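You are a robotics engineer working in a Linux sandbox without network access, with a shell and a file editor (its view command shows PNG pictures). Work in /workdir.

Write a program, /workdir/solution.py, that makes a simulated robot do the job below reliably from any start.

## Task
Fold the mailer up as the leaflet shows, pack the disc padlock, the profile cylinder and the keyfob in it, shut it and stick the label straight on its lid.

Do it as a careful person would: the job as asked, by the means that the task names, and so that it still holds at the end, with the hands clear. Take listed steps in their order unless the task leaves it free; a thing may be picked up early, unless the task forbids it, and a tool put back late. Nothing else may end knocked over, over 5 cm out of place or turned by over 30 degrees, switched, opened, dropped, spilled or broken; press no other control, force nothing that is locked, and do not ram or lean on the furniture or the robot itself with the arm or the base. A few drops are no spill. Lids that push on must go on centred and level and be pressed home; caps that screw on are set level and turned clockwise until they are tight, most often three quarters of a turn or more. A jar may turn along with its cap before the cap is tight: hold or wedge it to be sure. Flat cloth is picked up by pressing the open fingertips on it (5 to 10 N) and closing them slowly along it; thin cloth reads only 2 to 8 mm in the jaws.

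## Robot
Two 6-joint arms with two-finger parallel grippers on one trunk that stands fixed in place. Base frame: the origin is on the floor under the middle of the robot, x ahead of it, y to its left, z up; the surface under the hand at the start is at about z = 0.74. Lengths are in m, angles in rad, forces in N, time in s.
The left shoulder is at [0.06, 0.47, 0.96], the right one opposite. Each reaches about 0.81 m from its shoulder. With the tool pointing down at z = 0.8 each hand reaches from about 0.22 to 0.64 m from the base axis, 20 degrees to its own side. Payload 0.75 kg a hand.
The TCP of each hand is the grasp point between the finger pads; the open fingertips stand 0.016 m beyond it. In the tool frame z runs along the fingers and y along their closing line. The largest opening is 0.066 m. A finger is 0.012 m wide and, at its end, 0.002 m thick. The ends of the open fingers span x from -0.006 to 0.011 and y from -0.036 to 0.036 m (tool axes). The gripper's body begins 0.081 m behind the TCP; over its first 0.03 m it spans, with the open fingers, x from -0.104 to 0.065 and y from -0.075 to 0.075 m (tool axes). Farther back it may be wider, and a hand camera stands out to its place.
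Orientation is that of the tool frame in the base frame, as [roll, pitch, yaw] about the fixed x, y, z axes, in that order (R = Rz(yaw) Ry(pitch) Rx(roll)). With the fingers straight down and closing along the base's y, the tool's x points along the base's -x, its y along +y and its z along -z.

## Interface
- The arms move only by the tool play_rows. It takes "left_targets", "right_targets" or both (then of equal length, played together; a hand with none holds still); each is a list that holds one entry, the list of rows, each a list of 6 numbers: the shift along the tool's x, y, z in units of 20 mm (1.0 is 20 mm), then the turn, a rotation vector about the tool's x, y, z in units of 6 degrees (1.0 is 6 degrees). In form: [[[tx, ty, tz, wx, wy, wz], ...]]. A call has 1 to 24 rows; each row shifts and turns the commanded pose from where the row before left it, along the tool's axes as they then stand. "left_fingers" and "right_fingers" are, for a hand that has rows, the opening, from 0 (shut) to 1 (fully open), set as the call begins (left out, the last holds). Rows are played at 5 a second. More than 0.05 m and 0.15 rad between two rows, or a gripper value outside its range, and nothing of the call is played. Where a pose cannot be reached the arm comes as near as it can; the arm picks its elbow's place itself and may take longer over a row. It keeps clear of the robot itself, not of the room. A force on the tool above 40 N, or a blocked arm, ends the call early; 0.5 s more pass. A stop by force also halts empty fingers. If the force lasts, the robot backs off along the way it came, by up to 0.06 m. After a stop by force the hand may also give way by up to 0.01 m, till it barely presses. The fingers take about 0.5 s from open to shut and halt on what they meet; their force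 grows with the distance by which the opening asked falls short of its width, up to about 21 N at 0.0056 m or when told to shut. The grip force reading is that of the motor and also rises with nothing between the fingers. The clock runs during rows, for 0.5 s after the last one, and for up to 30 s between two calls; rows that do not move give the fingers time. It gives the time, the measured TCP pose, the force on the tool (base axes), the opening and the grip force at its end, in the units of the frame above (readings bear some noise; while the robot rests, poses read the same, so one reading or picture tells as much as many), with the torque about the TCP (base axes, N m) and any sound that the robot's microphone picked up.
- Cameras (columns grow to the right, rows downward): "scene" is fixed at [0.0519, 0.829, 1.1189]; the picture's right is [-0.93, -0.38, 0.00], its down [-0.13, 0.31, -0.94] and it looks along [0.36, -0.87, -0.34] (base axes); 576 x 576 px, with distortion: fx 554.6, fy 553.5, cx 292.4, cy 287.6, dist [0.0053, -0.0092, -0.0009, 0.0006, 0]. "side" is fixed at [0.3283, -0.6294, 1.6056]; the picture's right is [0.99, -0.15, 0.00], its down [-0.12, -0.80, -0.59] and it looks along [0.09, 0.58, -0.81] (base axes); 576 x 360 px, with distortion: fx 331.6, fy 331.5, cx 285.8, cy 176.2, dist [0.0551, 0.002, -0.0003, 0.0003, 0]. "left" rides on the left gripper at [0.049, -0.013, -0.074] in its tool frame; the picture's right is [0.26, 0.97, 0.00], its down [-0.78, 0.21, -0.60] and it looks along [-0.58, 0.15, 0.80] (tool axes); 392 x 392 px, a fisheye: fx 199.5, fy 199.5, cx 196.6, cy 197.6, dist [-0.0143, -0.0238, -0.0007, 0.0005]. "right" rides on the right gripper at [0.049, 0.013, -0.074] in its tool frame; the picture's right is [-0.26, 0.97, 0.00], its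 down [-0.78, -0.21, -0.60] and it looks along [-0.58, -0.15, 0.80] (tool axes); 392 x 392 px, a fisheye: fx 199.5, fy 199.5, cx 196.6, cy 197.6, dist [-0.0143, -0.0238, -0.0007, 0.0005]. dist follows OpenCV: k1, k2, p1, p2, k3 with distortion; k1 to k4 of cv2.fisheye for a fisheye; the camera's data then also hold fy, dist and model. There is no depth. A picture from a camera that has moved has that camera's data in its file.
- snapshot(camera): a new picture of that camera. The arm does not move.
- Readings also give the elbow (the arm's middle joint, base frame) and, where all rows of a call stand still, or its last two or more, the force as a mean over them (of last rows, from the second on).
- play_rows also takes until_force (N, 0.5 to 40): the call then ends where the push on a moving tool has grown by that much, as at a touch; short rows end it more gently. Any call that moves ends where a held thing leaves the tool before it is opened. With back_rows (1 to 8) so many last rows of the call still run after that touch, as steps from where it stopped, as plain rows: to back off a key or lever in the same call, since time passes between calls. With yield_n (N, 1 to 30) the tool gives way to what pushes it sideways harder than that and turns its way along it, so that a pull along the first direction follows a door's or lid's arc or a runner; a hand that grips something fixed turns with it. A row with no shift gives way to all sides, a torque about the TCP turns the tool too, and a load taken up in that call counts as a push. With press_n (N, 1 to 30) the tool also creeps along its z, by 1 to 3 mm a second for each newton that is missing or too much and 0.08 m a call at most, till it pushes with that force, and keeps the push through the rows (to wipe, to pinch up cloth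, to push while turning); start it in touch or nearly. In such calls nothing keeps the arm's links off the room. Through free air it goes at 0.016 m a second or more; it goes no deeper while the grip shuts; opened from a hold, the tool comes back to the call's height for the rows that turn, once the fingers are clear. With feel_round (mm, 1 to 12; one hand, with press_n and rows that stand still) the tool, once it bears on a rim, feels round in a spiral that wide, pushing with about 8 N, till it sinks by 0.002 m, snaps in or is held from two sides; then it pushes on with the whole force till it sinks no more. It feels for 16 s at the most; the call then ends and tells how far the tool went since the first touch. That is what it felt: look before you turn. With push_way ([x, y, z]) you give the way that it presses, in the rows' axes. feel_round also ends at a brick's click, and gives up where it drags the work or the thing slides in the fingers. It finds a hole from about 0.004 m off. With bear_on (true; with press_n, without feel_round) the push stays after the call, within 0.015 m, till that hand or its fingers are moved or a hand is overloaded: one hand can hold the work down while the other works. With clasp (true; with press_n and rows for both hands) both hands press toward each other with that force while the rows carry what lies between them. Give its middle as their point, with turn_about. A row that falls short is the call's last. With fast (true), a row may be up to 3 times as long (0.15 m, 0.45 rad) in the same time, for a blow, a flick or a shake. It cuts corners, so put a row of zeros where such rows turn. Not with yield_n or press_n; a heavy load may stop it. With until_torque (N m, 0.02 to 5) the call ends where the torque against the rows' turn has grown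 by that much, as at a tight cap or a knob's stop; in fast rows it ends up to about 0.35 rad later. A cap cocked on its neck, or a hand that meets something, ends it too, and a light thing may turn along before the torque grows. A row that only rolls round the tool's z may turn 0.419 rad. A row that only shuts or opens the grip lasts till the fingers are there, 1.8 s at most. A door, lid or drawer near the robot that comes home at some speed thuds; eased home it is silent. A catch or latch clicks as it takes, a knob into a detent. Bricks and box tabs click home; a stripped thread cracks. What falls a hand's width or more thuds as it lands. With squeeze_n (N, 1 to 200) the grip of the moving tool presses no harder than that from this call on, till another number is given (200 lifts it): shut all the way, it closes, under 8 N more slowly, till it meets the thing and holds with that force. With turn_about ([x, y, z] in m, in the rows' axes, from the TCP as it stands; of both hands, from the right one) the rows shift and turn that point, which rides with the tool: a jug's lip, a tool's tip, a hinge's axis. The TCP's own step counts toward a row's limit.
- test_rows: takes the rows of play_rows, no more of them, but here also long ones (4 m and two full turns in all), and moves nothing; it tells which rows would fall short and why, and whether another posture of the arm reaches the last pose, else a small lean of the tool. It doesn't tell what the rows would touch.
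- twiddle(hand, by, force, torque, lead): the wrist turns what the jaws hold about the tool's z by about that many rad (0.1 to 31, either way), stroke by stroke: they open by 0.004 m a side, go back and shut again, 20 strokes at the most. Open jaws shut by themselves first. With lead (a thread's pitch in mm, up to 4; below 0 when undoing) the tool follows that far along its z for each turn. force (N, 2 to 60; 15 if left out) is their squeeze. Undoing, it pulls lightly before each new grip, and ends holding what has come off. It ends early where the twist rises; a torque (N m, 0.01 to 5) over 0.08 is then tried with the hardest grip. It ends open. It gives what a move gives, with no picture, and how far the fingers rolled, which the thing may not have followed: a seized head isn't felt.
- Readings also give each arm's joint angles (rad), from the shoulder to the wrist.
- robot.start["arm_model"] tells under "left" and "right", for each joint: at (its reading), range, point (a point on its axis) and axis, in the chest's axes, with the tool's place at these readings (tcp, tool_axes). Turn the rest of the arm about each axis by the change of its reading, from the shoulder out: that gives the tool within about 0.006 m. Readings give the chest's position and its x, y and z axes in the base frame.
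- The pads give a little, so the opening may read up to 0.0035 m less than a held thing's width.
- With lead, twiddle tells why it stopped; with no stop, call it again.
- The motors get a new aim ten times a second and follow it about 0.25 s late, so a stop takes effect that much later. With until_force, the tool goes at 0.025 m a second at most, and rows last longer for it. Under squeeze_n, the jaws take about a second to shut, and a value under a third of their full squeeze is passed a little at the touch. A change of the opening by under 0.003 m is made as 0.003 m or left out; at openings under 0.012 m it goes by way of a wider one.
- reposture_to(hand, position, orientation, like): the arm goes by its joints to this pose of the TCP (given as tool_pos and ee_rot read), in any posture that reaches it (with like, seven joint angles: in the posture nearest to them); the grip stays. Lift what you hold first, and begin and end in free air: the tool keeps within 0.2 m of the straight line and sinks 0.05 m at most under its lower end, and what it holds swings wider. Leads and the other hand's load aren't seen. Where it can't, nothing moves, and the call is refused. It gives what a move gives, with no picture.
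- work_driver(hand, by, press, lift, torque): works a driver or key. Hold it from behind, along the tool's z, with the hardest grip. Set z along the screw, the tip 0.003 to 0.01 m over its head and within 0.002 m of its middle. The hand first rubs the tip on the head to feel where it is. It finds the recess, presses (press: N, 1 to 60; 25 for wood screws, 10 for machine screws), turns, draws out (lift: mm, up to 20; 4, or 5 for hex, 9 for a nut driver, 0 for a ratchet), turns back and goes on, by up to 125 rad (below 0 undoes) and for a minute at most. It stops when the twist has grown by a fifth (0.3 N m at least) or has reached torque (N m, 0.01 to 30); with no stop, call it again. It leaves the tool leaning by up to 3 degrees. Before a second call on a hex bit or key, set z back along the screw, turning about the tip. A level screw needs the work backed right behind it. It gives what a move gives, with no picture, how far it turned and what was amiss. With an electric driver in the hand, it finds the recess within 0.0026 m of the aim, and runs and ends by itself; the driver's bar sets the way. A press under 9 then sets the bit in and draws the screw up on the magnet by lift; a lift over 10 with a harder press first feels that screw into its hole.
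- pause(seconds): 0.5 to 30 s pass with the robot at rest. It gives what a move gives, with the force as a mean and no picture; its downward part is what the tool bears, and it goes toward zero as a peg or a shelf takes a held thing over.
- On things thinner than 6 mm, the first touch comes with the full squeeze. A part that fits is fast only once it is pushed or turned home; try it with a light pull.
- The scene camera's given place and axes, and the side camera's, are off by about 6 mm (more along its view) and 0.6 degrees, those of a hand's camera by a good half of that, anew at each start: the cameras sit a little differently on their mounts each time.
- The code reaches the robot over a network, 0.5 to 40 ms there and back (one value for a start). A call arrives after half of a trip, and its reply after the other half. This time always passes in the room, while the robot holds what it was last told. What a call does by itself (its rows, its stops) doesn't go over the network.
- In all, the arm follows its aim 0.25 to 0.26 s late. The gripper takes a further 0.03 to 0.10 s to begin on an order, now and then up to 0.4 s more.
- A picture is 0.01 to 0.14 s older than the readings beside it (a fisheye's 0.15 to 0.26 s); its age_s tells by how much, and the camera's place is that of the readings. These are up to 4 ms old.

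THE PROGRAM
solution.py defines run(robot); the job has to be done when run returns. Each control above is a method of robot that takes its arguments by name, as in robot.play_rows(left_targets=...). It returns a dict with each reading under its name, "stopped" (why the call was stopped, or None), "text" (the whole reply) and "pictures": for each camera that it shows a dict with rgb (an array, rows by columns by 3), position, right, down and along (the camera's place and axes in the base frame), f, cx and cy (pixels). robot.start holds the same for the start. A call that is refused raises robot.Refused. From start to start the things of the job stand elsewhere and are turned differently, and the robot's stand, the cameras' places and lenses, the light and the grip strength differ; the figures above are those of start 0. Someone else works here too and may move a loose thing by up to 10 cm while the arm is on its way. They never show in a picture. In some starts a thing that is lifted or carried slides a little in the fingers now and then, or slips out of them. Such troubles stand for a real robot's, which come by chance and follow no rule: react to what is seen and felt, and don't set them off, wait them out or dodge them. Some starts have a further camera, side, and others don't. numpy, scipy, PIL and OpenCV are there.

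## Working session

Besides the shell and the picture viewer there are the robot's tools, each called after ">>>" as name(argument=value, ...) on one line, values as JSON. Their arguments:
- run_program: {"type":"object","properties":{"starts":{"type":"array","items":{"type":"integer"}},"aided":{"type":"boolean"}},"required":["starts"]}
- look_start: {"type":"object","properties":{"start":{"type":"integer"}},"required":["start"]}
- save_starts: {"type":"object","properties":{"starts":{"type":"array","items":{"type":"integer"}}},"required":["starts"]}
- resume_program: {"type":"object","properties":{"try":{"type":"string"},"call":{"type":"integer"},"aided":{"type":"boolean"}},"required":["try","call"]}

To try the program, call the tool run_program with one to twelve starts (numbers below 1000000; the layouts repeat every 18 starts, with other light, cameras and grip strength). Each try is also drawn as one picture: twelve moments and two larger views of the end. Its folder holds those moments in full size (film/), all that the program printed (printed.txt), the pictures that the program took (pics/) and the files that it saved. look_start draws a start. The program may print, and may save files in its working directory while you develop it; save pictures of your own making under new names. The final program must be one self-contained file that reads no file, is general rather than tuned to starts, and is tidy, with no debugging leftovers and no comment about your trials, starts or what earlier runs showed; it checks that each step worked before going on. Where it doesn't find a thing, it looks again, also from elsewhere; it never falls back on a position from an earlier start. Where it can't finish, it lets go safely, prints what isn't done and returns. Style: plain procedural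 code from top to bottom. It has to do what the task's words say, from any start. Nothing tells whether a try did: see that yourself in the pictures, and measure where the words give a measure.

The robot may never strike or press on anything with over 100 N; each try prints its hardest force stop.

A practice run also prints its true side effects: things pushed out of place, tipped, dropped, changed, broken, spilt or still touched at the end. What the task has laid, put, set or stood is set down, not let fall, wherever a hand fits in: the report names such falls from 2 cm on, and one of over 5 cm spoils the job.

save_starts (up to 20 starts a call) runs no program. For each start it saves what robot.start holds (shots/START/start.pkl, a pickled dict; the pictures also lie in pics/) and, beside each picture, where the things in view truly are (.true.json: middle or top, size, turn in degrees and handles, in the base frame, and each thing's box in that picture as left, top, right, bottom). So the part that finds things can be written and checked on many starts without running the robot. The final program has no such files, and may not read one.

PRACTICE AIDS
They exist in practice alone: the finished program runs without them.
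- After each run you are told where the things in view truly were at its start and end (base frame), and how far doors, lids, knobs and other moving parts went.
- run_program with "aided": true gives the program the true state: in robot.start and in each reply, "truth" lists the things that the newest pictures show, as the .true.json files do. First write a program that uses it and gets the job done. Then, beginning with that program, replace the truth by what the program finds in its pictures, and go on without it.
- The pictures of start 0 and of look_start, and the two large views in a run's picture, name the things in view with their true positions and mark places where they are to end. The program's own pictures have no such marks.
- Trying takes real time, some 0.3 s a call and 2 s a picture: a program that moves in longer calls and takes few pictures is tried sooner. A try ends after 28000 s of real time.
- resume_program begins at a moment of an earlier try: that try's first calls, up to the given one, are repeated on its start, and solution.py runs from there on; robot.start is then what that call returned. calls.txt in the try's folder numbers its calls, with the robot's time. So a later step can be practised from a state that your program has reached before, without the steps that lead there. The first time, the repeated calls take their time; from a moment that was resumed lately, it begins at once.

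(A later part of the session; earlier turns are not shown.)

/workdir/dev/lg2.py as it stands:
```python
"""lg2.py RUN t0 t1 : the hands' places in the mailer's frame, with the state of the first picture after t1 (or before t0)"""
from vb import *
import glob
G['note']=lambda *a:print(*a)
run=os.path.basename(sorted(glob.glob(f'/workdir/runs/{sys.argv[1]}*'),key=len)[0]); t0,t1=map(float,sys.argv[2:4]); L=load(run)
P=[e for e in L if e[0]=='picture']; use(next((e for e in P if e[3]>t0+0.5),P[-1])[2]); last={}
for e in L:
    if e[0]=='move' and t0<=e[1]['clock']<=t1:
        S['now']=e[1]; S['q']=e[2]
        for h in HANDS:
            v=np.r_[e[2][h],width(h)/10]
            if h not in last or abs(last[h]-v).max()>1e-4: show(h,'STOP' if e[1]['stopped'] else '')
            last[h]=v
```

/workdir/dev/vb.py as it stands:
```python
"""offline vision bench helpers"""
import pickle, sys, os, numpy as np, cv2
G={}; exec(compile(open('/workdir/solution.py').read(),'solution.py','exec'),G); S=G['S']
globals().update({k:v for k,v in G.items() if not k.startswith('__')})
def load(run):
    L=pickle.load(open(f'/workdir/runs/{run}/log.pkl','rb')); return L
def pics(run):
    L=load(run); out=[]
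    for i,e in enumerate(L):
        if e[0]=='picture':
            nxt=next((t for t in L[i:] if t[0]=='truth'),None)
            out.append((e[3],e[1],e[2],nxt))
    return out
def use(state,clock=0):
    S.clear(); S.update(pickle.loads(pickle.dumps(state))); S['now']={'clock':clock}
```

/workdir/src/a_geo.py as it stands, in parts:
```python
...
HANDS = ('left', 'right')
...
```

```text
truly, parts that move: mailer left lid wing turns from 90 (shut) to 0 (open) degrees: 0 at the start, -26.1 to 162.7 on the way, 97 at the end; mailer front wall turns from 90 (shut) to 0 (open) degrees: 0 at the start, 0 to 92.2 on the way, 89.4 at the end; mailer left back ear turns from 90 (shut) to 0 (open) degrees: 0 at the start, -7.3 to 162.8 on the way, 89.6 at the end; mailer right front ear turns from 90 (shut) to 0 (open) degrees: -0 at the start, -14.9 to 162.5 on the way, 89.5 at the end; mailer left front ear turns from 90 (shut) to 0 (open) degrees: -0 at the start, -40.3 to 161.3 on the way, 89.5 at the end; mailer right outer wall turns from 90 (shut) to 0 (open) degrees: 0 at the start, -3.5 to 90.4 on the way, 89.6 at the end; mailer left outer wall turns from 90 (shut) to 0 (open) degrees: 0 at the start, -0.1 to 90.4 on the way, 89.6 at the end; mailer back wall turns from 90 (shut) to 0 (open) degrees: -0 at the start, -0 to 91.1 on the way, 90.8 at the end
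time 1483.8 retries []

start 66: the program ran to its end; ended at 1478 s after 1010 calls; force stops 0; side effects: none; picture: runs/097_start66/film.png
truly, at the start (base frame, m): mailer middle [0.336, 0.004, 0.741], turned -64.0 degrees; disc padlock middle [0.687, 0.404, 0.749], turned -6.0 degrees; mailer inside top [0.34, 0.005, 0.743], turned -64.0 degrees; profile cylinder middle [0.541, 0.304, 0.748], turned 146.0 degrees; keyfob middle [0.681, 0.215, 0.748], turned 13.0 degrees; label middle [0.5, -0.33, 0.815], turned -95.0 degrees; mailer left back ear middle [0.364, 0.159, 0.741], turned to 0.0 degrees (shut 90.0, open 0.0); mailer left inner wall middle [0.244, 0.192, 0.741], turned to 0.0 degrees (shut 90.0, open 0.0); mailer left wall top middle [0.26, 0.16, 0.741], turned to 0.0 degrees (shut 90.0, open 0.0); mailer left lid wing middle [0.455, 0.192, 0.741], turned to 0.0 degrees (shut 90.0, open 0.0); mailer left outer wall middle [0.276, 0.127, 0.741], turned to 0.0 degrees (shut 90.0, open 0.0); mailer front wall middle [0.251, -0.038, 0.741], turned to 0.0 degrees (shut 90.0, open 0.0); mailer right front ear middle [0.308, -0.152, 0.741], turned to -0.0 degrees (shut 90.0, open 0.0); mailer back wall middle [0.422, 0.045, 0.741], turned to -0.0 degrees (shut 90.0, open 0.0); mailer right outer wall middle [0.396, -0.119, 0.741], turned to 0.0 degrees (shut 90.0, open 0.0); mailer left front ear middle [0.196, 0.077, 0.741], turned to -0.0 degrees (shut 90.0, open 0.0)
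truly, at the end (base frame, m): mailer middle [0.388, 0.099, 0.741], turned -82.0 degrees; disc padlock middle [0.389, 0.097, 0.752], turned -82.0 degrees; mailer inside top [0.392, 0.099, 0.743], turned -82.0 degrees; profile cylinder middle [0.396, 0.04, 0.751], turned 8.0 degrees; keyfob middle [0.382, 0.155, 0.751], turned -173.0 degrees; label middle [0.39, 0.079, 0.808], turned -83.0 degrees; mailer left wall top middle [0.374, 0.198, 0.808], turned to 92.0 degrees (shut 90.0, open 0.0); mailer lid middle [0.388, 0.099, 0.806], turned to 91.5 degrees (shut 90.0, open 0.0); mailer left lid wing middle [0.377, 0.187, 0.781], turned to 95.9 degrees (shut 90.0, open 0.0); mailer left inner wall middle [0.375, 0.194, 0.775], turned to 87.3 degrees (shut 90.0, open 0.0); mailer left outer wall middle [0.374, 0.201, 0.775], turned to 89.6 degrees (shut 90.0, open 0.0); mailer left back ear middle [0.408, 0.202, 0.773], turned to 89.6 degrees (shut 90.0, open 0.0); mailer right wall top middle [0.401, -0.001, 0.808], turned to 93.7 degrees (shut 90.0, open 0.0); mailer back wall middle [0.448, 0.107, 0.775], turned to 90.7 degrees (shut 90.0, open 0.0); mailer front wall middle [0.326, 0.09, 0.775], turned to 89.4 degrees (shut 90.0, open 0.0); mailer tuck flap middle [0.33, 0.091, 0.774], turned to 88.1 degrees (shut 90.0, open 0.0)
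truly, parts that move: mailer left back ear turns from 90 (shut) to 0 (open) degrees: 0 at the start, -18 to 161.4 on the way, 89.6 at the end; mailer left inner wall turns from 90 (shut) to 0 (open) degrees: 0 at the start, 0 to 108.8 on the way, 87.3 at the end; mailer left wall top turns from 90 (shut) to 0 (open) degrees: 0 at the start, 0 to 98.1 on the way, 92 at the end; mailer left lid wing turns from 90 (shut) to 0 (open) degrees: 0 at the start, -26.3 to 160.9 on the way, 95.9 at the end; mailer left outer wall turns from 90 (shut) to 0 (open) degrees: 0 at the start, -0.1 to 90.4 on the way, 89.6 at the end; mailer front wall turns from 90 (shut) to 0 (open) degrees: 0 at the start, 0 to 92.2 on the way, 89.4 at the end; mailer right front ear turns from 90 (shut) to 0 (open) degrees: -0 at the start, -25.4 to 168.6 on the way, 89.5 at the end; mailer back wall turns from 90 (shut) to 0 (open) degrees: -0 at the start, -0 to 91.1 on the way, 90.7 at the end
time 1477.5 retries []

start 69: the program ran to its end; ended at 1424 s after 975 calls; force stops 0; side effects: none; picture: runs/097_start69/film.png
truly, at the start (base frame, m): mailer middle [0.323, 0.012, 0.741], turned -58.0 degrees; disc padlock middle [0.505, 0.297, 0.749], turned 32.0 degrees; mailer inside top [0.326, 0.014, 0.743], turned -58.0 degrees; profile cylinder middle [0.255, 0.37, 0.748], turned -112.0 degrees; keyfob middle [0.628, 0.254, 0.748], turned 68.0 degrees; label middle [0.419, -0.284, 0.815], turned -121.0 degrees; mailer left lid wing middle [0.423, 0.211, 0.741], turned to 0.0 degrees (shut 90.0, open 0.0); mailer left back ear middle [0.336, 0.17, 0.741], turned to 0.0 degrees (shut 90.0, open 0.0); mailer front wall middle [0.242, -0.037, 0.741], turned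 to 0.0 degrees (shut 90.0, open 0.0); mailer left inner wall middle [0.213, 0.191, 0.741], turned to 0.0 degrees (shut 90.0, open 0.0); mailer left wall top middle [0.232, 0.16, 0.741], turned to 0.0 degrees (shut 90.0, open 0.0); mailer right front ear middle [0.31, -0.145, 0.741], turned to -0.0 degrees (shut 90.0, open 0.0); mailer left outer wall middle [0.251, 0.129, 0.741], turned to 0.0 degrees (shut 90.0, open 0.0); mailer right outer wall middle [0.395, -0.104, 0.741], turned to 0.0 degrees (shut 90.0, open 0.0); mailer lid middle [0.483, 0.111, 0.741], turned to -0.0 degrees (shut 90.0, open 0.0); mailer right wall top middle [0.414, -0.136, 0.741], turned to 0.0 degrees (shut 90.0, open 0.0)
truly, at the end (base frame, m): mailer middle [0.377, 0.097, 0.741], turned -90.0 degrees; disc padlock middle [0.38, 0.096, 0.752], turned -92.0 degrees; mailer inside top [0.381, 0.097, 0.743], turned -90.0 degrees; profile cylinder middle [0.377, 0.039, 0.751], turned 0.0 degrees; keyfob middle [0.381, 0.154, 0.751], turned 179.0 degrees; label middle [0.375, 0.074, 0.808], turned -91.0 degrees; mailer left wall top middle [0.377, 0.197, 0.808], turned to 91.1 degrees (shut 90.0, open 0.0); mailer lid middle [0.377, 0.097, 0.806], turned to 91.5 degrees (shut 90.0, open 0.0); mailer left lid wing middle [0.378, 0.187, 0.781], turned to 95.8 degrees (shut 90.0, open 0.0); mailer left inner wall middle [0.377, 0.193, 0.775], turned to 88.3 degrees (shut 90.0, open 0.0); mailer left outer wall middle [0.378, 0.201, 0.775], turned to 89.6 degrees (shut 90.0, open 0.0); mailer left back ear middle [0.411, 0.197, 0.773], turned to 89.6 degrees (shut 90.0, open 0.0); mailer left front ear middle [0.343, 0.197, 0.774], turned to 89.5 degrees (shut 90.0, open 0.0); mailer right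 wall top middle [0.376, -0.003, 0.808], turned to 93.6 degrees (shut 90.0, open 0.0); mailer back wall middle [0.438, 0.097, 0.775], turned to 90.7 degrees (shut 90.0, open 0.0); mailer front wall middle [0.315, 0.098, 0.775], turned to 89.4 degrees (shut 90.0, open 0.0)
truly, parts that move: mailer left lid wing turns from 90 (shut) to 0 (open) degrees: 0 at the start, -26.9 to 161.2 on the way, 95.8 at the end; mailer left back ear turns from 90 (shut) to 0 (open) degrees: 0 at the start, -18.6 to 162.6 on the way, 89.6 at the end; mailer front wall turns from 90 (shut) to 0 (open) degrees: 0 at the start, 0 to 92.2 on the way, 89.4 at the end; mailer left inner wall turns from 90 (shut) to 0 (open) degrees: 0 at the start, -0.1 to 110.5 on the way, 88.3 at the end; mailer left wall top turns from 90 (shut) to 0 (open) degrees: 0 at the start, -0.2 to 99 on the way, 91.1 at the end; mailer right front ear turns from 90 (shut) to 0 (open) degrees: -0 at the start, -18 to 164 on the way, 89.5 at the end; mailer left outer wall turns from 90 (shut) to 0 (open) degrees: 0 at the start, -0.1 to 90.4 on the way, 89.6 at the end; mailer right outer wall turns from 90 (shut) to 0 (open) degrees: 0 at the start, -5.4 to 90.4 on the way, 89.6 at the end
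time 1423.9 retries []

start 70: the program ran to its end; ended at 1465 s after 995 calls; force stops 0; side effects: none; picture: runs/097_start70/film.png
truly, at the start (base frame, m): mailer middle [0.279, 0.025, 0.741], turned -89.0 degrees; disc padlock middle [0.32, 0.392, 0.749], turned -54.0 degrees; mailer inside top [0.283, 0.025, 0.743], turned -89.0 degrees; profile cylinder middle [0.503, 0.36, 0.748], turned 54.0 degrees; keyfob middle [0.478, 0.262, 0.748], turned -86.0 degrees; label middle [0.48, -0.379, 0.815], turned -125.0 degrees; mailer right outer wall middle [0.282, -0.112, 0.741], turned to 0.0 degrees (shut 90.0, open 0.0); mailer right wall top middle [0.283, -0.149, 0.741], turned to 0.0 degrees (shut 90.0, open 0.0); mailer right back ear middle [0.376, -0.1, 0.741], turned to 0.0 degrees (shut 90.0, open 0.0); mailer right front ear middle [0.188, -0.104, 0.741], turned to -0.0 degrees (shut 90.0, open 0.0); mailer right inner wall middle [0.284, -0.185, 0.741], turned to 0.0 degrees (shut 90.0, open 0.0); mailer back wall middle [0.374, 0.027, 0.741], turned to -0.0 degrees (shut 90.0, open 0.0); mailer front wall middle [0.185, 0.023, 0.741], turned to 0.0 degrees (shut 90.0, open 0.0); mailer right lid wing middle [0.471, -0.088, 0.741], turned to 0.0 degrees (shut 90.0, open 0.0); mailer lid middle [0.468, 0.029, 0.741], turned to -0.0 degrees (shut 90.0, open 0.0); mailer left outer wall middle [0.276, 0.162, 0.741], turned to 0.0 degrees (shut 90.0, open 0.0)
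truly, at the end (base frame, m): mailer middle [0.394, 0.082, 0.741], turned -83.0 degrees; disc padlock middle [0.39, 0.084, 0.752], turned 95.0 degrees; mailer inside top [0.398, 0.083, 0.743], turned -83.0 degrees; profile cylinder middle [0.399, 0.026, 0.751], turned -172.0 degrees; keyfob middle [0.386, 0.143, 0.751], turned -175.0 degrees; label middle [0.399, 0.058, 0.808], turned -84.0 degrees; mailer left wall top middle [0.382, 0.182, 0.808], turned to 91.7 degrees (shut 90.0, open 0.0); mailer lid middle [0.394, 0.082, 0.806], turned to 91.4 degrees (shut 90.0, open 0.0); mailer left lid wing middle [0.384, 0.172, 0.781], turned to 95.2 degrees (shut 90.0, open 0.0); mailer left inner wall middle [0.382, 0.178, 0.775], turned to 87.7 degrees (shut 90.0, open 0.0); mailer left outer wall middle [0.382, 0.185, 0.775], turned to 89.6 degrees (shut 90.0, open 0.0); mailer left back ear middle [0.415, 0.186, 0.773], turned to 89.6 degrees (shut 90.0, open 0.0); mailer left front ear middle [0.348, 0.178, 0.774], turned to 89.5 degrees (shut 90.0, open 0.0); mailer right wall top middle [0.405, -0.017, 0.808], turned to 92.5 degrees (shut 90.0, open 0.0); mailer back wall middle [0.454, 0.089, 0.775], turned to 90.8 degrees (shut 90.0, open 0.0); mailer front wall middle [0.332, 0.075, 0.775], turned to 89.4 degrees (shut 90.0, open 0.0)
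truly, parts that move: mailer right outer wall turns from 90 (shut) to 0 (open) degrees: 0 at the start, -6.1 to 90.4 on the way, 89.6 at the end; mailer right wall top turns from 90 (shut) to 0 (open) degrees: 0 at the start, -0.1 to 98.2 on the way, 92.5 at the end; mailer right back ear turns from 90 (shut) to 0 (open) degrees: 0 at the start, -14.1 to 163.4 on the way, 89.6 at the end; mailer right front ear turns from 90 (shut) to 0 (open) degrees: -0 at the start, -12.9 to 163.8 on the way, 89.5 at the end; mailer right inner wall turns from 90 (shut) to 0 (open) degrees: 0 at the start, 0 to 110.7 on the way, 86.8 at the end; mailer back wall turns from 90 (shut) to 0 (open) degrees: -0 at the start, -0 to 91.1 on the way, 90.8 at the end; mailer front wall turns from 90 (shut) to 0 (open) degrees: 0 at the start, 0 to 92.2 on the way, 89.4 at the end; mailer right lid wing turns from 90 (shut) to 0 (open) degrees: 0 at the start, 0 to 163.1 on the way, 96.8 at the end
time 1464.5 retries []
```

```bash
cd /workdir; sed -n '/step 3 /,$p' runs/097_start63/notes.txt | cut -c1-230 | head -70; grep -h "packed" runs/097_start6[01]/notes.txt; grep '!' runs/097_start*/notes.txt | grep -v "held thing" | cut -c1-200
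```

```text
  158 == step 3 raising the back wall
  286 share left 0.89 fit011 [ 0.301  0.049 -0.006]  38/43
  295 share right 0.92 fit012 [ 0.302  0.047 -0.01 ]  0/0
  295 est back 77/83 back=72 lid=-2 LBE=-6 LW=2 RBE=-6
  295 == step 4 sliding the blank forward
  301 label [ 0.8 -3.3  3.7] [ 0.   0.  -0.7] 1.0
  301 label [ 0.7 -3.7  3.7] [-0.   0.  -0.7] 1.0
  301 label [-1.1 -0.2  3.7] [-0.   0.  -0.1] 1.0
  307 label [ 0.8 -1.5 -1.7] [0.  0.  0.1] 1.0
  325 share left 0.88 fit017 [0.394 0.087 0.012]  0/0
  327 share right 0.9 fit018 [0.395 0.087 0.013]  0/0
  327 == step 5 folding the left back ear
  376 share left 0.9 fit019 [0.396 0.089 0.006]  17/25
  385 share right 0.87 fit020 [0.397 0.088 0.005]  0/0
  385 est left back ear 41/49 back=75 LBE=95 LW=3 RBE=-6
  385 == step 6 folding the right back ear
  405    ! 405.0 stopped (left hand): the force on the tool passed its limit at 42 N (the readings are from after the stop); the commanded pose is now the measured one ['stopped (left hand): the force on the tool passed its limit 
  438 share right 0.85 fit021 [0.408 0.091 0.069]  1/22
  438 share right 0.85 fit022 [0.408 0.091 0.069]  0/0
  438 share right 0.85 fit023 [0.408 0.091 0.069] RBE=18 0/0
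  438 share right 0.85 fit024 [0.408 0.091 0.069] RBE=36 0/0
  438 share right 0.85 fit025 [0.408 0.091 0.069] RBE=54 9/10
  438 share right 0.85 fit026 [0.408 0.091 0.069] RBE=72 4/15
  438 share right 0.85 fit027 [0.408 0.091 0.069] RBE=90 1/22
  446 share left 0.88 fit028 [0.408 0.093 0.068]  0/0
  446 est right back ear 22/23 back=79 LBE=90 LW=3 RBE=52
  458    ! 458.1 stopped in row 9 (left hand): the force on the tool passed its limit at 44 N (the readings are from after the stop); the commanded pose is now the measured one []
  494 share right 0.84 fit029 [0.418 0.095 0.125]  1/23
  494 share right 0.84 fit030 [0.418 0.095 0.125]  0/0
  494 share right 0.84 fit031 [0.418 0.095 0.125] RBE=18 0/0
  494 share right 0.85 fit032 [0.418 0.095 0.125] RBE=36 14/15
  494 share right 0.84 fit033 [0.418 0.095 0.125] RBE=54 13/15
  494 share right 0.84 fit034 [0.418 0.095 0.125] RBE=72 13/15
  494 share right 0.84 fit035 [0.418 0.095 0.125] RBE=90 1/23
  503 share left 0.88 fit036 [0.419 0.096 0.127]  0/0
  503 est right back ear 29/30 back=78 LBE=91 LW=2 RBE=54
  551 share right 0.86 fit037 [0.42  0.094 0.129]  20/26
  559 share left 0.86 fit038 [0.42  0.096 0.128]  0/0
  559 est right back ear 45/51 back=74 lid=3 LBE=90 RBE=97
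  559 == step 7 raising the front wall
  581    ! 581.0 stopped in row 6 (left hand): the force on the tool passed its limit at 42 N (the readings are from after the stop); the commanded pose is now the measured one []
  668 share left 0.88 fit039 [0.426 0.097 0.187]  91/102
  675 share right 0.86 fit040 [0.427 0.095 0.188]  0/0
  675 est front 192/218 back=75 front=85 lid=2 LBE=97 LFE=-6 RBE=91
  675 == step 8 folding the left front ear
  719 share left 0.91 fit041 [0.424 0.097 0.178]  14/19
  727 share right 0.87 fit042 [0.425 0.096 0.181]  0/0
  727 est left front ear 22/28 back=73 front=86 lid=3 LBE=96 LFE=94 LW=2 RBE=90
  727 == step 9 folding the right front ear
  770 share right 0.88 fit043 [0.42  0.094 0.19 ]  10/13
  778 share left 0.86 fit044 [0.42  0.096 0.185]  0/0
  778 est right front ear 17/22 back=73 front=87 lid=3 LBE=91 LFE=93 RBE=96 RFE=90
  778 == step 10 lifting the left side
  830 share left 0.83 fit045 [0.418 0.095 0.188]  50/51
  838 share right 0.81 fit046 [0.419 0.094 0.191]  0/0
  838 est left outer wall 65/91 back=73 front=86 lid=3 LOW=41 LWT=5 LIW=9 LBE=93 LFE=94 ROW=2 RBE=92 RFE=90
  838 == step 11 rolling the left side in
  900    ! 900.4 stopped in row 3 (left hand): the held thing left the tool; the commanded pose is now the measured one []
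  910 share left 0.15 fit047 [0.405 0.093 0.209]  19/103
  910 share left 0.08 fit048 [0.426 0.094 0.064] LOW=40 LWT=4 LIW=8 9/72
  910 share left 0.09 fit049 [0.411 0.098 0.128] LOW=45 LWT=18 LIW=30 9/87
  910 share left 0.07 fit050 [0.418 0.089 0.003] LOW=35 LWT=20 LIW=65 6/81
  910 share left 0.11 fit051 [0.411 0.096 0.119] LOW=50 LWT=50 LIW=60 13/84
  910 share left 0.07 fit052 [0.423 0.108 0.055] LOW=90 LWT=72 LIW=106 3/52
  914 share left 0.13 fit053 [0.441 0.113 0.539]  16/109
  914 share left 0.13 fit054 [0.454 0.124 0.344] LOW=40 LWT=4 LIW=8 10/86
  914 share left 0.13 fit055 [0.449 0.113 0.399] LOW=45 LWT=18 LIW=30 18/93
  914 share left 0.14 fit056 [0.451 0.11  0.394] LOW=35 LWT=20 LIW=65 14/86
  914 share left 0.14 fit057 [0.442 0.113 0.546] LOW=50 LWT=50 LIW=60 18/111
  914 share left 0.15 fit058 [0.455 0.115 0.421] LOW=90 LWT=72 LIW=106 17/60
 1057 packed profile cylinder 0.67 [  3. -58.   0.]
 1089 packed keyfob 0.85 [ 3. 55.  0.]
 1121 packed disc padlock 0.73 [ 2. -4.  0.]
 1137 packed profile cylinder 0.62 [  4. -59.   0.]
 1169 packed keyfob 0.83 [ 3. 55.  0.]
 1201 packed disc padlock 0.75 [ 3. -5.  0.]
runs/097_start63/notes.txt:  405    ! 405.0 stopped (left hand): the force on the tool passed its limit at 42 N (the readings are from after the stop); the commanded pose is now the measured one ['sto
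runs/097_start63/notes.txt:  458    ! 458.1 stopped in row 9 (left hand): the force on the tool passed its limit at 44 N (the readings are from after the stop); the commanded pose is now the measured 
runs/097_start63/notes.txt:  581    ! 581.0 stopped in row 6 (left hand): the force on the tool passed its limit at 42 N (the readings are from after the stop); the commanded pose is now the measured 
runs/097_start69/notes.txt: 1266    ! 1266.1 None ["right hand out of reach, approached as far as the arm can: row 3 (row 3: the arm would meet the robot's body; short by 0.024 m and 0.0 rad)"]
```

View /workdir/runs/097_start63/film.png

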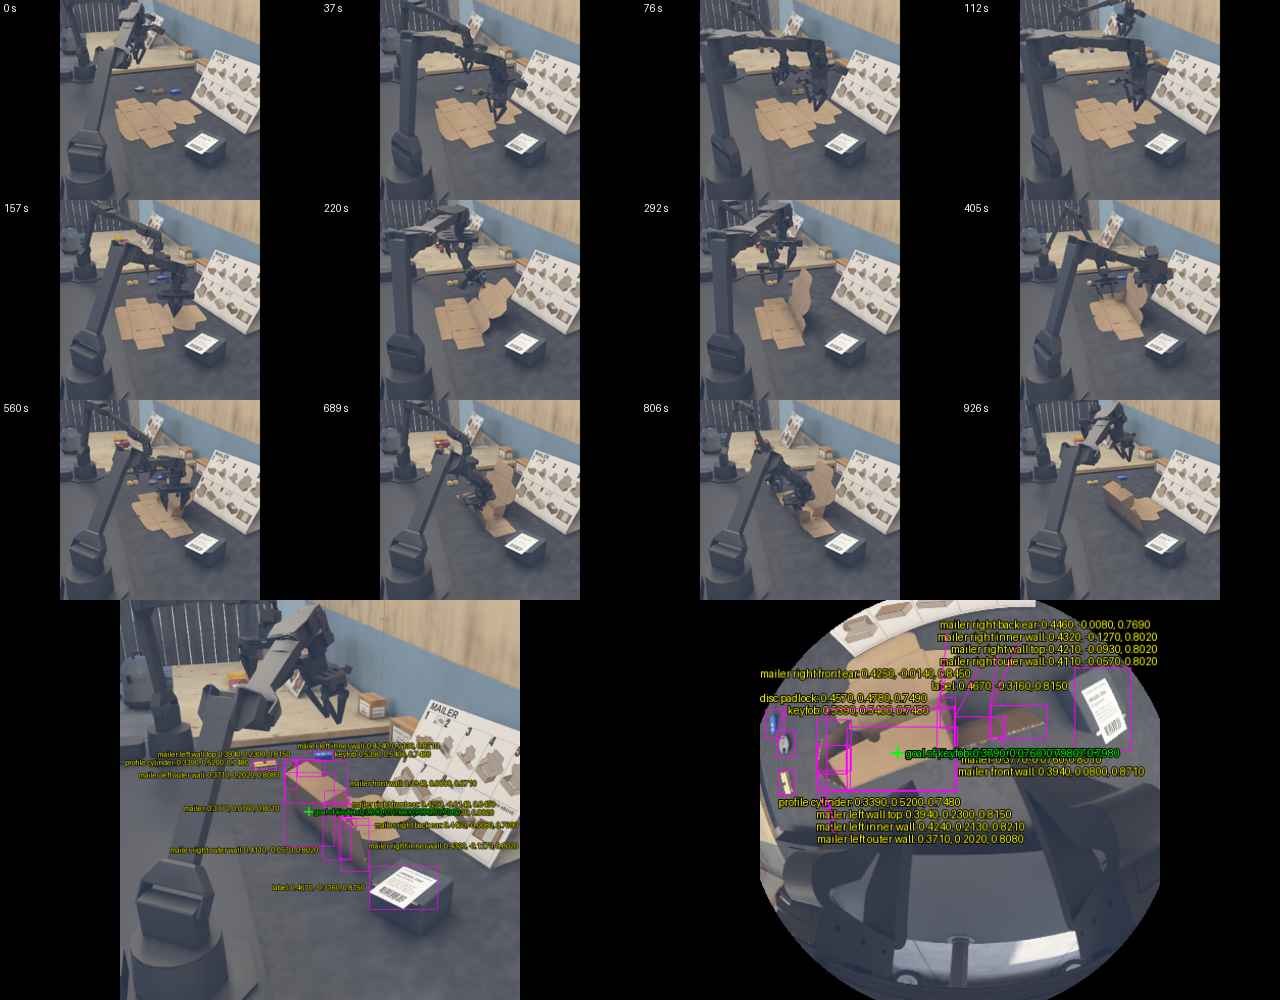

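```bash
cd /workdir/dev; python3 lg2.py 097_start63 386 410; echo; python3 lg2.py 097_start63 450 462; echo; python3 lg2.py 097_start63 574 584; grep -n " 40[0-6]\.[0-9] s" ../runs/097_start63/calls.txt
```

```text
 l 386: -33 200 209.8 err -4.1 0.3 99.8 F 0 0 -5 w 65.8
 r 386: -26 -199 109.0 err -0.0 -0.4 -0.9 F 5 6 -3 w 66.0
 l 387: -30 198 322.3 err 2.8 -1.6 112.5 F 0 0 -6 w 65.8
 l 389: -19 211 380.6 err 10.0 25.3 57.1 F 8 -1 4 w 65.8
 l 390: -20 212 291.1 err -1.7 0.7 -89.6 F 1 0 4 w 65.8
 l 391: -18 212 195.4 err 1.9 0.1 -95.7 F 1 0 4 w 65.8
 l 392: -15 213 98.1 err 2.4 1.1 -97.3 F 2 0 3 w 65.8
 l 393: -17 165 13.4 err -1.7 -0.7 -1.3 F -5 1 4 w 49.7
 l 395: -15 165 7.3 err 0.3 -1.2 0.6 F -10 6 36 w 49.7
 r 398: -25 -199 328.1 err 2.5 0.9 125.8 F -9 -11 -7 w 66.0
 r 402: 87 -188 408.2 err 109.3 -3.5 76.5 F 11 5 1 w 66.0
 r 403: 85 -190 301.1 err -2.4 -2.1 -107.0 F 12 6 0 w 66.0
STOP r 405: 85 -190 230.1 err 0.1 -0.6 -71.1 F 1 1 -5 w 66.0
 r 405: 84 -189 305.1 err -0.2 1.3 75.3 F 1 1 -4 w 66.0
 r 407: 81 -189 416.1 err -3.2 0.1 110.8 F -9 -4 -4 w 66.0
 r 407: 85 -189 411.5 err 3.7 0.4 -4.6 F 11 4 6 w 66.0
 r 409: 85 -190 301.7 err -0.0 -1.9 -109.8 F 11 5 0 w 66.0
 r 409: 85 -193 210.8 err -0.7 -2.7 -91.0 F 0 0 2 w 66.0

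 l 450: -19 212 380.9 err 5.9 26.6 57.2 F 7 0 3 w 65.8
 r 450: -50 -203 110.4 err -0.6 -0.7 0.4 F 4 6 -1 w 65.8
 l 451: -20 212 291.3 err -1.6 -0.1 -89.6 F 1 0 3 w 65.8
 l 452: -18 212 195.2 err 2.6 0.5 -96.1 F 1 0 3 w 65.8
 l 453: -15 213 98.5 err 2.3 1.1 -96.7 F 2 0 3 w 65.8
 l 455: -19 166 13.8 err -3.6 0.2 -0.9 F -5 2 4 w 49.7
STOP l 458: -16 165 7.4 err -1.0 -1.0 0.8 F 0 0 4 w 49.7
 l 459: -16 165 7.5 err -0.0 -0.0 0.1 F 0 1 4 w 49.7
 r 459: -52 -204 202.3 err -1.9 -1.4 90.9 F 1 1 -4 w 65.8
 r 460: -49 -203 327.8 err 2.4 0.9 125.6 F -9 -10 -7 w 65.8

 l 574: -97 132 335.2 err -59.6 -65.4 12.3 F 8 -5 5 w 65.8
 r 574: -25 -20 2.7 err -0.9 1.0 -0.4 F 2 3 17 w 0.0
 l 575: -98 133 220.3 err -1.5 0.5 -115.0 F 0 -1 2 w 65.8
 l 576: -95 134 98.4 err 2.8 1.7 -121.8 F 2 -2 4 w 65.8
 l 577: -94 134 15.9 err 0.3 1.6 0.9 F 1 -1 3 w 65.8
 l 579: -95 134 9.7 err -0.4 1.2 0.8 F 0 2 19 w 65.6
STOP l 581: -94 133 9.6 err 0.3 6.7 -0.2 F -1 1 5 w 66.0
263:263 402.6 s reposture_to
264:264 403.8 s reposture_to
265:265 405.0 s reposture_to
266:266 405.9 s reposture_to
```

```bash
cd /workdir/dev; cat vb.py; cat > fz.py <<'EOF'
"""fz.py GLOB : per run, the largest force readings of each hand and the z error of the estimated foot"""
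from vb import *
import glob
for d in sorted(glob.glob('/workdir/runs/%s*'%sys.argv[1])):
    L=load(os.path.basename(d)); M=[e[1] for e in L if e[0]=='move']
    out=[]
    for h in HANDS:
        f=np.array([np.linalg.norm(m[h+'_ft_force']) for m in M]); t=np.array([m['clock'] for m in M])
        k=np.argsort(-f)[:3]
        out.append('%s p99 %.0f top %s'%(h[0],np.percentile(f,99),' '.join('%.0f@%d'%(f[i],t[i]) for i in k)))
    P=[e for e in L if e[0]=='picture']; x=P[min(len(P)-1,20)][2]['x']
    print(os.path.basename(d),*out, np.round(np.degrees(x[:6]),1), np.round(x[6:9]*1000,1))
EOF
python3 fz.py 097
```

```text
"""offline vision bench helpers"""
import pickle, sys, os, numpy as np, cv2
G={}; exec(compile(open('/workdir/solution.py').read(),'solution.py','exec'),G); S=G['S']
globals().update({k:v for k,v in G.items() if not k.startswith('__')})
def load(run):
    L=pickle.load(open(f'/workdir/runs/{run}/log.pkl','rb')); return L
def pics(run):
    L=load(run); out=[]
    for i,e in enumerate(L):
        if e[0]=='picture':
            nxt=next((t for t in L[i:] if t[0]=='truth'),None)
            out.append((e[3],e[1],e[2],nxt))
    return out
def use(state,clock=0):
    S.clear(); S.update(pickle.loads(pickle.dumps(state))); S['now']={'clock':clock}
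097_start54 l p99 26 top 27@424 27@413 27@409 r p99 22 top 24@756 23@755 23@1011 [-0.1  0.   0.1 -0.7  1.2  1.2] [-0.1  0.5 -0.4]
097_start56 l p99 31 top 32@391 32@402 32@415 r p99 25 top 30@226 29@231 29@233 [-0.3 -0.1 -0.1  1.2 -0.4  2. ] [ 2.6  0.5 -0.7]
097_start57 l p99 31 top 32@435 32@451 31@434 r p99 25 top 29@264 29@270 29@271 [ 0.2 -0.1 -0.   0.2 -0.9  2.1] [ 1.4  1.  -0.6]
097_start58 l p99 27 top 29@357 29@360 28@382 r p99 24 top 26@190 25@197 25@234 [-0.1  0.1 -0.  -0.1 -1.7  0.3] [-2.   1.6 -0.2]
097_start59 l p99 32 top 33@397 33@376 33@393 r p99 25 top 26@474 26@481 26@317 [-0.3 -0.2  0.2  0.3 -0.2 -2.8] [-0.   2.5  0.2]
097_start60 l p99 28 top 29@405 29@423 29@407 r p99 25 top 27@238 26@765 26@245 [-0.2 -0.1  0.3 -0.   0.6  0.9] [2.3 0.8 0. ]
097_start61 l p99 24 top 26@213 25@504 24@518 r p99 24 top 29@328 27@336 27@595 [ 0.1  0.2  0.3 -1.8  1.1 -2.5] [ 0.7 -0.4  0.6]
097_start63 l p99 34 top 40@402 40@403 39@396 r p99 25 top 27@867 27@341 26@864 [-0.4 -0.2 -0.1  2.   0.2 -1.5] [ 0.2  2.6 -0.8]
097_start65 l p99 32 top 34@398 33@404 33@405 r p99 24 top 27@1016 26@230 26@275 [ 0.3 -0.1  0.3 -0.4 -1.3 -0.7] [ 0.9 -1.3 -0. ]
097_start66 l p99 34 top 36@411 36@410 35@417 r p99 24 top 25@354 25@241 25@359 [ 0.  -0.3  0.4  1.4 -1.7 -1.2] [1.6 1.4 0.2]
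097_start69 l p99 33 top 35@402 34@403 34@409 r p99 27 top 28@234 28@345 28@239 [-0.7 -0.2  0.2  2.6  1.6 -2. ] [4.1 2.  0.2]
097_start70 l p99 34 top 36@435 36@434 35@442 r p99 24 top 28@266 26@273 26@271 [-1.1 -0.4  0.1  5.3 -0.3  1.1] [-0.4  5.5 -0.4]
```

```bash
cd /workdir/dev; python3 lg2.py 097_start63 864 906; cd ../runs; for d in 09[57]_start*; do echo $d $(grep -B2 -h "step 7 \|step 10 \|step 12 " $d/notes.txt | grep share | grep -o '\[.*\]'); done
```

```text
 l 864: -37 181 89.0 err -0.1 0.1 0.8 F -1 1 -6 w 29.7
 r 864: -65 -30 48.0 err -2.5 2.2 -0.0 F 7 15 19 w 2.4
 l 865: -37 168 94.3 err -0.9 -1.2 0.9 F -6 3 0 w 29.7
 l 865: -36 155 96.6 err -0.3 -0.4 0.0 F -7 5 0 w 29.7
 l 866: -34 144 97.3 err 0.6 -0.1 -0.8 F -6 4 0 w 29.7
 l 867: -34 134 97.0 err -0.3 -1.1 -1.4 F -4 4 1 w 29.7
 l 868: -33 127 96.7 err -0.2 0.6 -0.8 F -6 6 1 w 29.7
 l 869: -31 117 95.6 err 0.7 -0.3 0.1 F -6 5 0 w 29.7
 l 869: -30 110 91.3 err 0.2 0.6 0.6 F -6 7 1 w 29.7
 l 870: -29 107 88.0 err 0.9 2.0 0.6 F -6 7 3 w 29.7
 l 871: -28 102 85.4 err 1.2 1.1 1.2 F -7 9 3 w 29.5
 l 872: -27 98 82.0 err 1.4 0.2 1.1 F -6 8 2 w 29.5
 l 872: -27 95 79.0 err 1.4 0.5 1.2 F -6 8 3 w 29.5
 r 877: -62 -34 46.8 err 1.7 -0.4 -1.1 F -4 -4 1 w 30.4
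 r 878: -63 -74 105.2 err -0.1 -1.1 -0.1 F 7 9 -4 w 30.4
 r 880: -66 -73 257.1 err 0.4 4.0 89.1 F 2 3 -3 w 30.4
 r 882: -67 -73 362.2 err -1.2 -0.1 105.0 F -11 -10 -7 w 30.4
 r 883: 8 -113 137.0 err 73.4 -20.0 -225.3 F -6 -10 0 w 30.4
 r 885: 8 -114 138.7 err -0.2 -0.6 1.7 F -7 -9 -1 w 40.3
 r 886: 28 -104 88.8 err 0.1 -3.9 -5.3 F 1 1 2 w 40.3
 r 887: 33 -105 131.8 err -2.5 -4.6 -18.2 F 9 12 -3 w 40.3
 r 889: 33 -106 132.6 err -2.9 -5.1 -17.4 F 12 17 0 w 0.0
 r 891: 33 -106 133.4 err -2.8 -5.1 -16.6 F 2 2 -3 w 40.0
 r 892: 16 -104 217.8 err 0.3 1.3 2.1 F 8 10 -1 w 40.0
 l 896: -25 83 47.7 err 4.4 -11.3 19.5 F -5 3 32 w 31.5
STOP l 900: -29 97 96.3 err -1.3 0.6 -1.7 F 1 0 0 w 29.7
 l 901: -29 97 96.3 err 0.0 0.0 0.0 F 0 -1 0 w 29.7
 r 901: 15 -105 218.0 err 0.0 0.0 0.0 F 3 4 2 w 40.0
 r 902: 15 -105 217.9 err -0.1 -0.0 -0.1 F 2 3 0 w 29.9
 r 903: -15 -114 274.1 err -1.3 1.2 -3.7 F 11 16 5 w 29.9
 l 905: -31 96 317.7 err 2.5 -3.5 119.1 F 0 -1 -5 w 29.0
095_start43 [0.395 0.089 0.013] [0.398 0.092 0.052]
095_start44 [0.397 0.089 0.017] [0.397 0.089 0.061]
095_start45 [0.399 0.088 0.004] [0.394 0.088 0.054]
095_start46 [0.397 0.09 0.005] [0.389 0.092 0.042]
095_start47 [0.397 0.087 0.004] [0.391 0.087 0.039]
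095_start48 [0.396 0.088 0.017] [0.391 0.088 0.074]
095_start49 [0.395 0.089 0.018] [0.387 0.093 0.055]
095_start50 [0.397 0.089 0.013] [0.395 0.087 0.06 ]
095_start51 [ 0.393 0.096 -0.091] [ 0.387 0.094 -0.071]
095_start52 [0.398 0.087 0.013] [0.391 0.085 0.062]
095_start53 [ 0.398 0.088 -0.005] [0.4 0.09 0.023]
095_start55 [ 0.398 0.089 -0.011] [0.399 0.089 0.028]
097_start54 [0.399 0.088 0.007] [0.4 0.089 0.041]
097_start56 [0.397 0.088 0.016] [0.399 0.089 0.048]
097_start57 [0.396 0.09 0.02 ] [0.394 0.09 0.053]
097_start58 [ 0.397 0.088 -0.005] [0.394 0.093 0.029]
097_start59 [0.399 0.089 0.017] [0.396 0.09 0.068]
097_start60 [0.4 0.091 0.007] [0.398 0.092 0.039]
097_start61 [0.397 0.089 0.001] [0.399 0.093 0.035]
097_start63 [0.42 0.096 0.128] [0.42 0.096 0.185]
097_start65 [0.398 0.087 0.008] [0.397 0.087 0.044]
097_start66 [0.398 0.089 0.017] [0.393 0.091 0.076]
097_start69 [ 0.394 0.097 -0.089] [ 0.387 0.099 -0.061]
097_start70 [0.397 0.088 0.017] [0.396 0.088 0.074]
```

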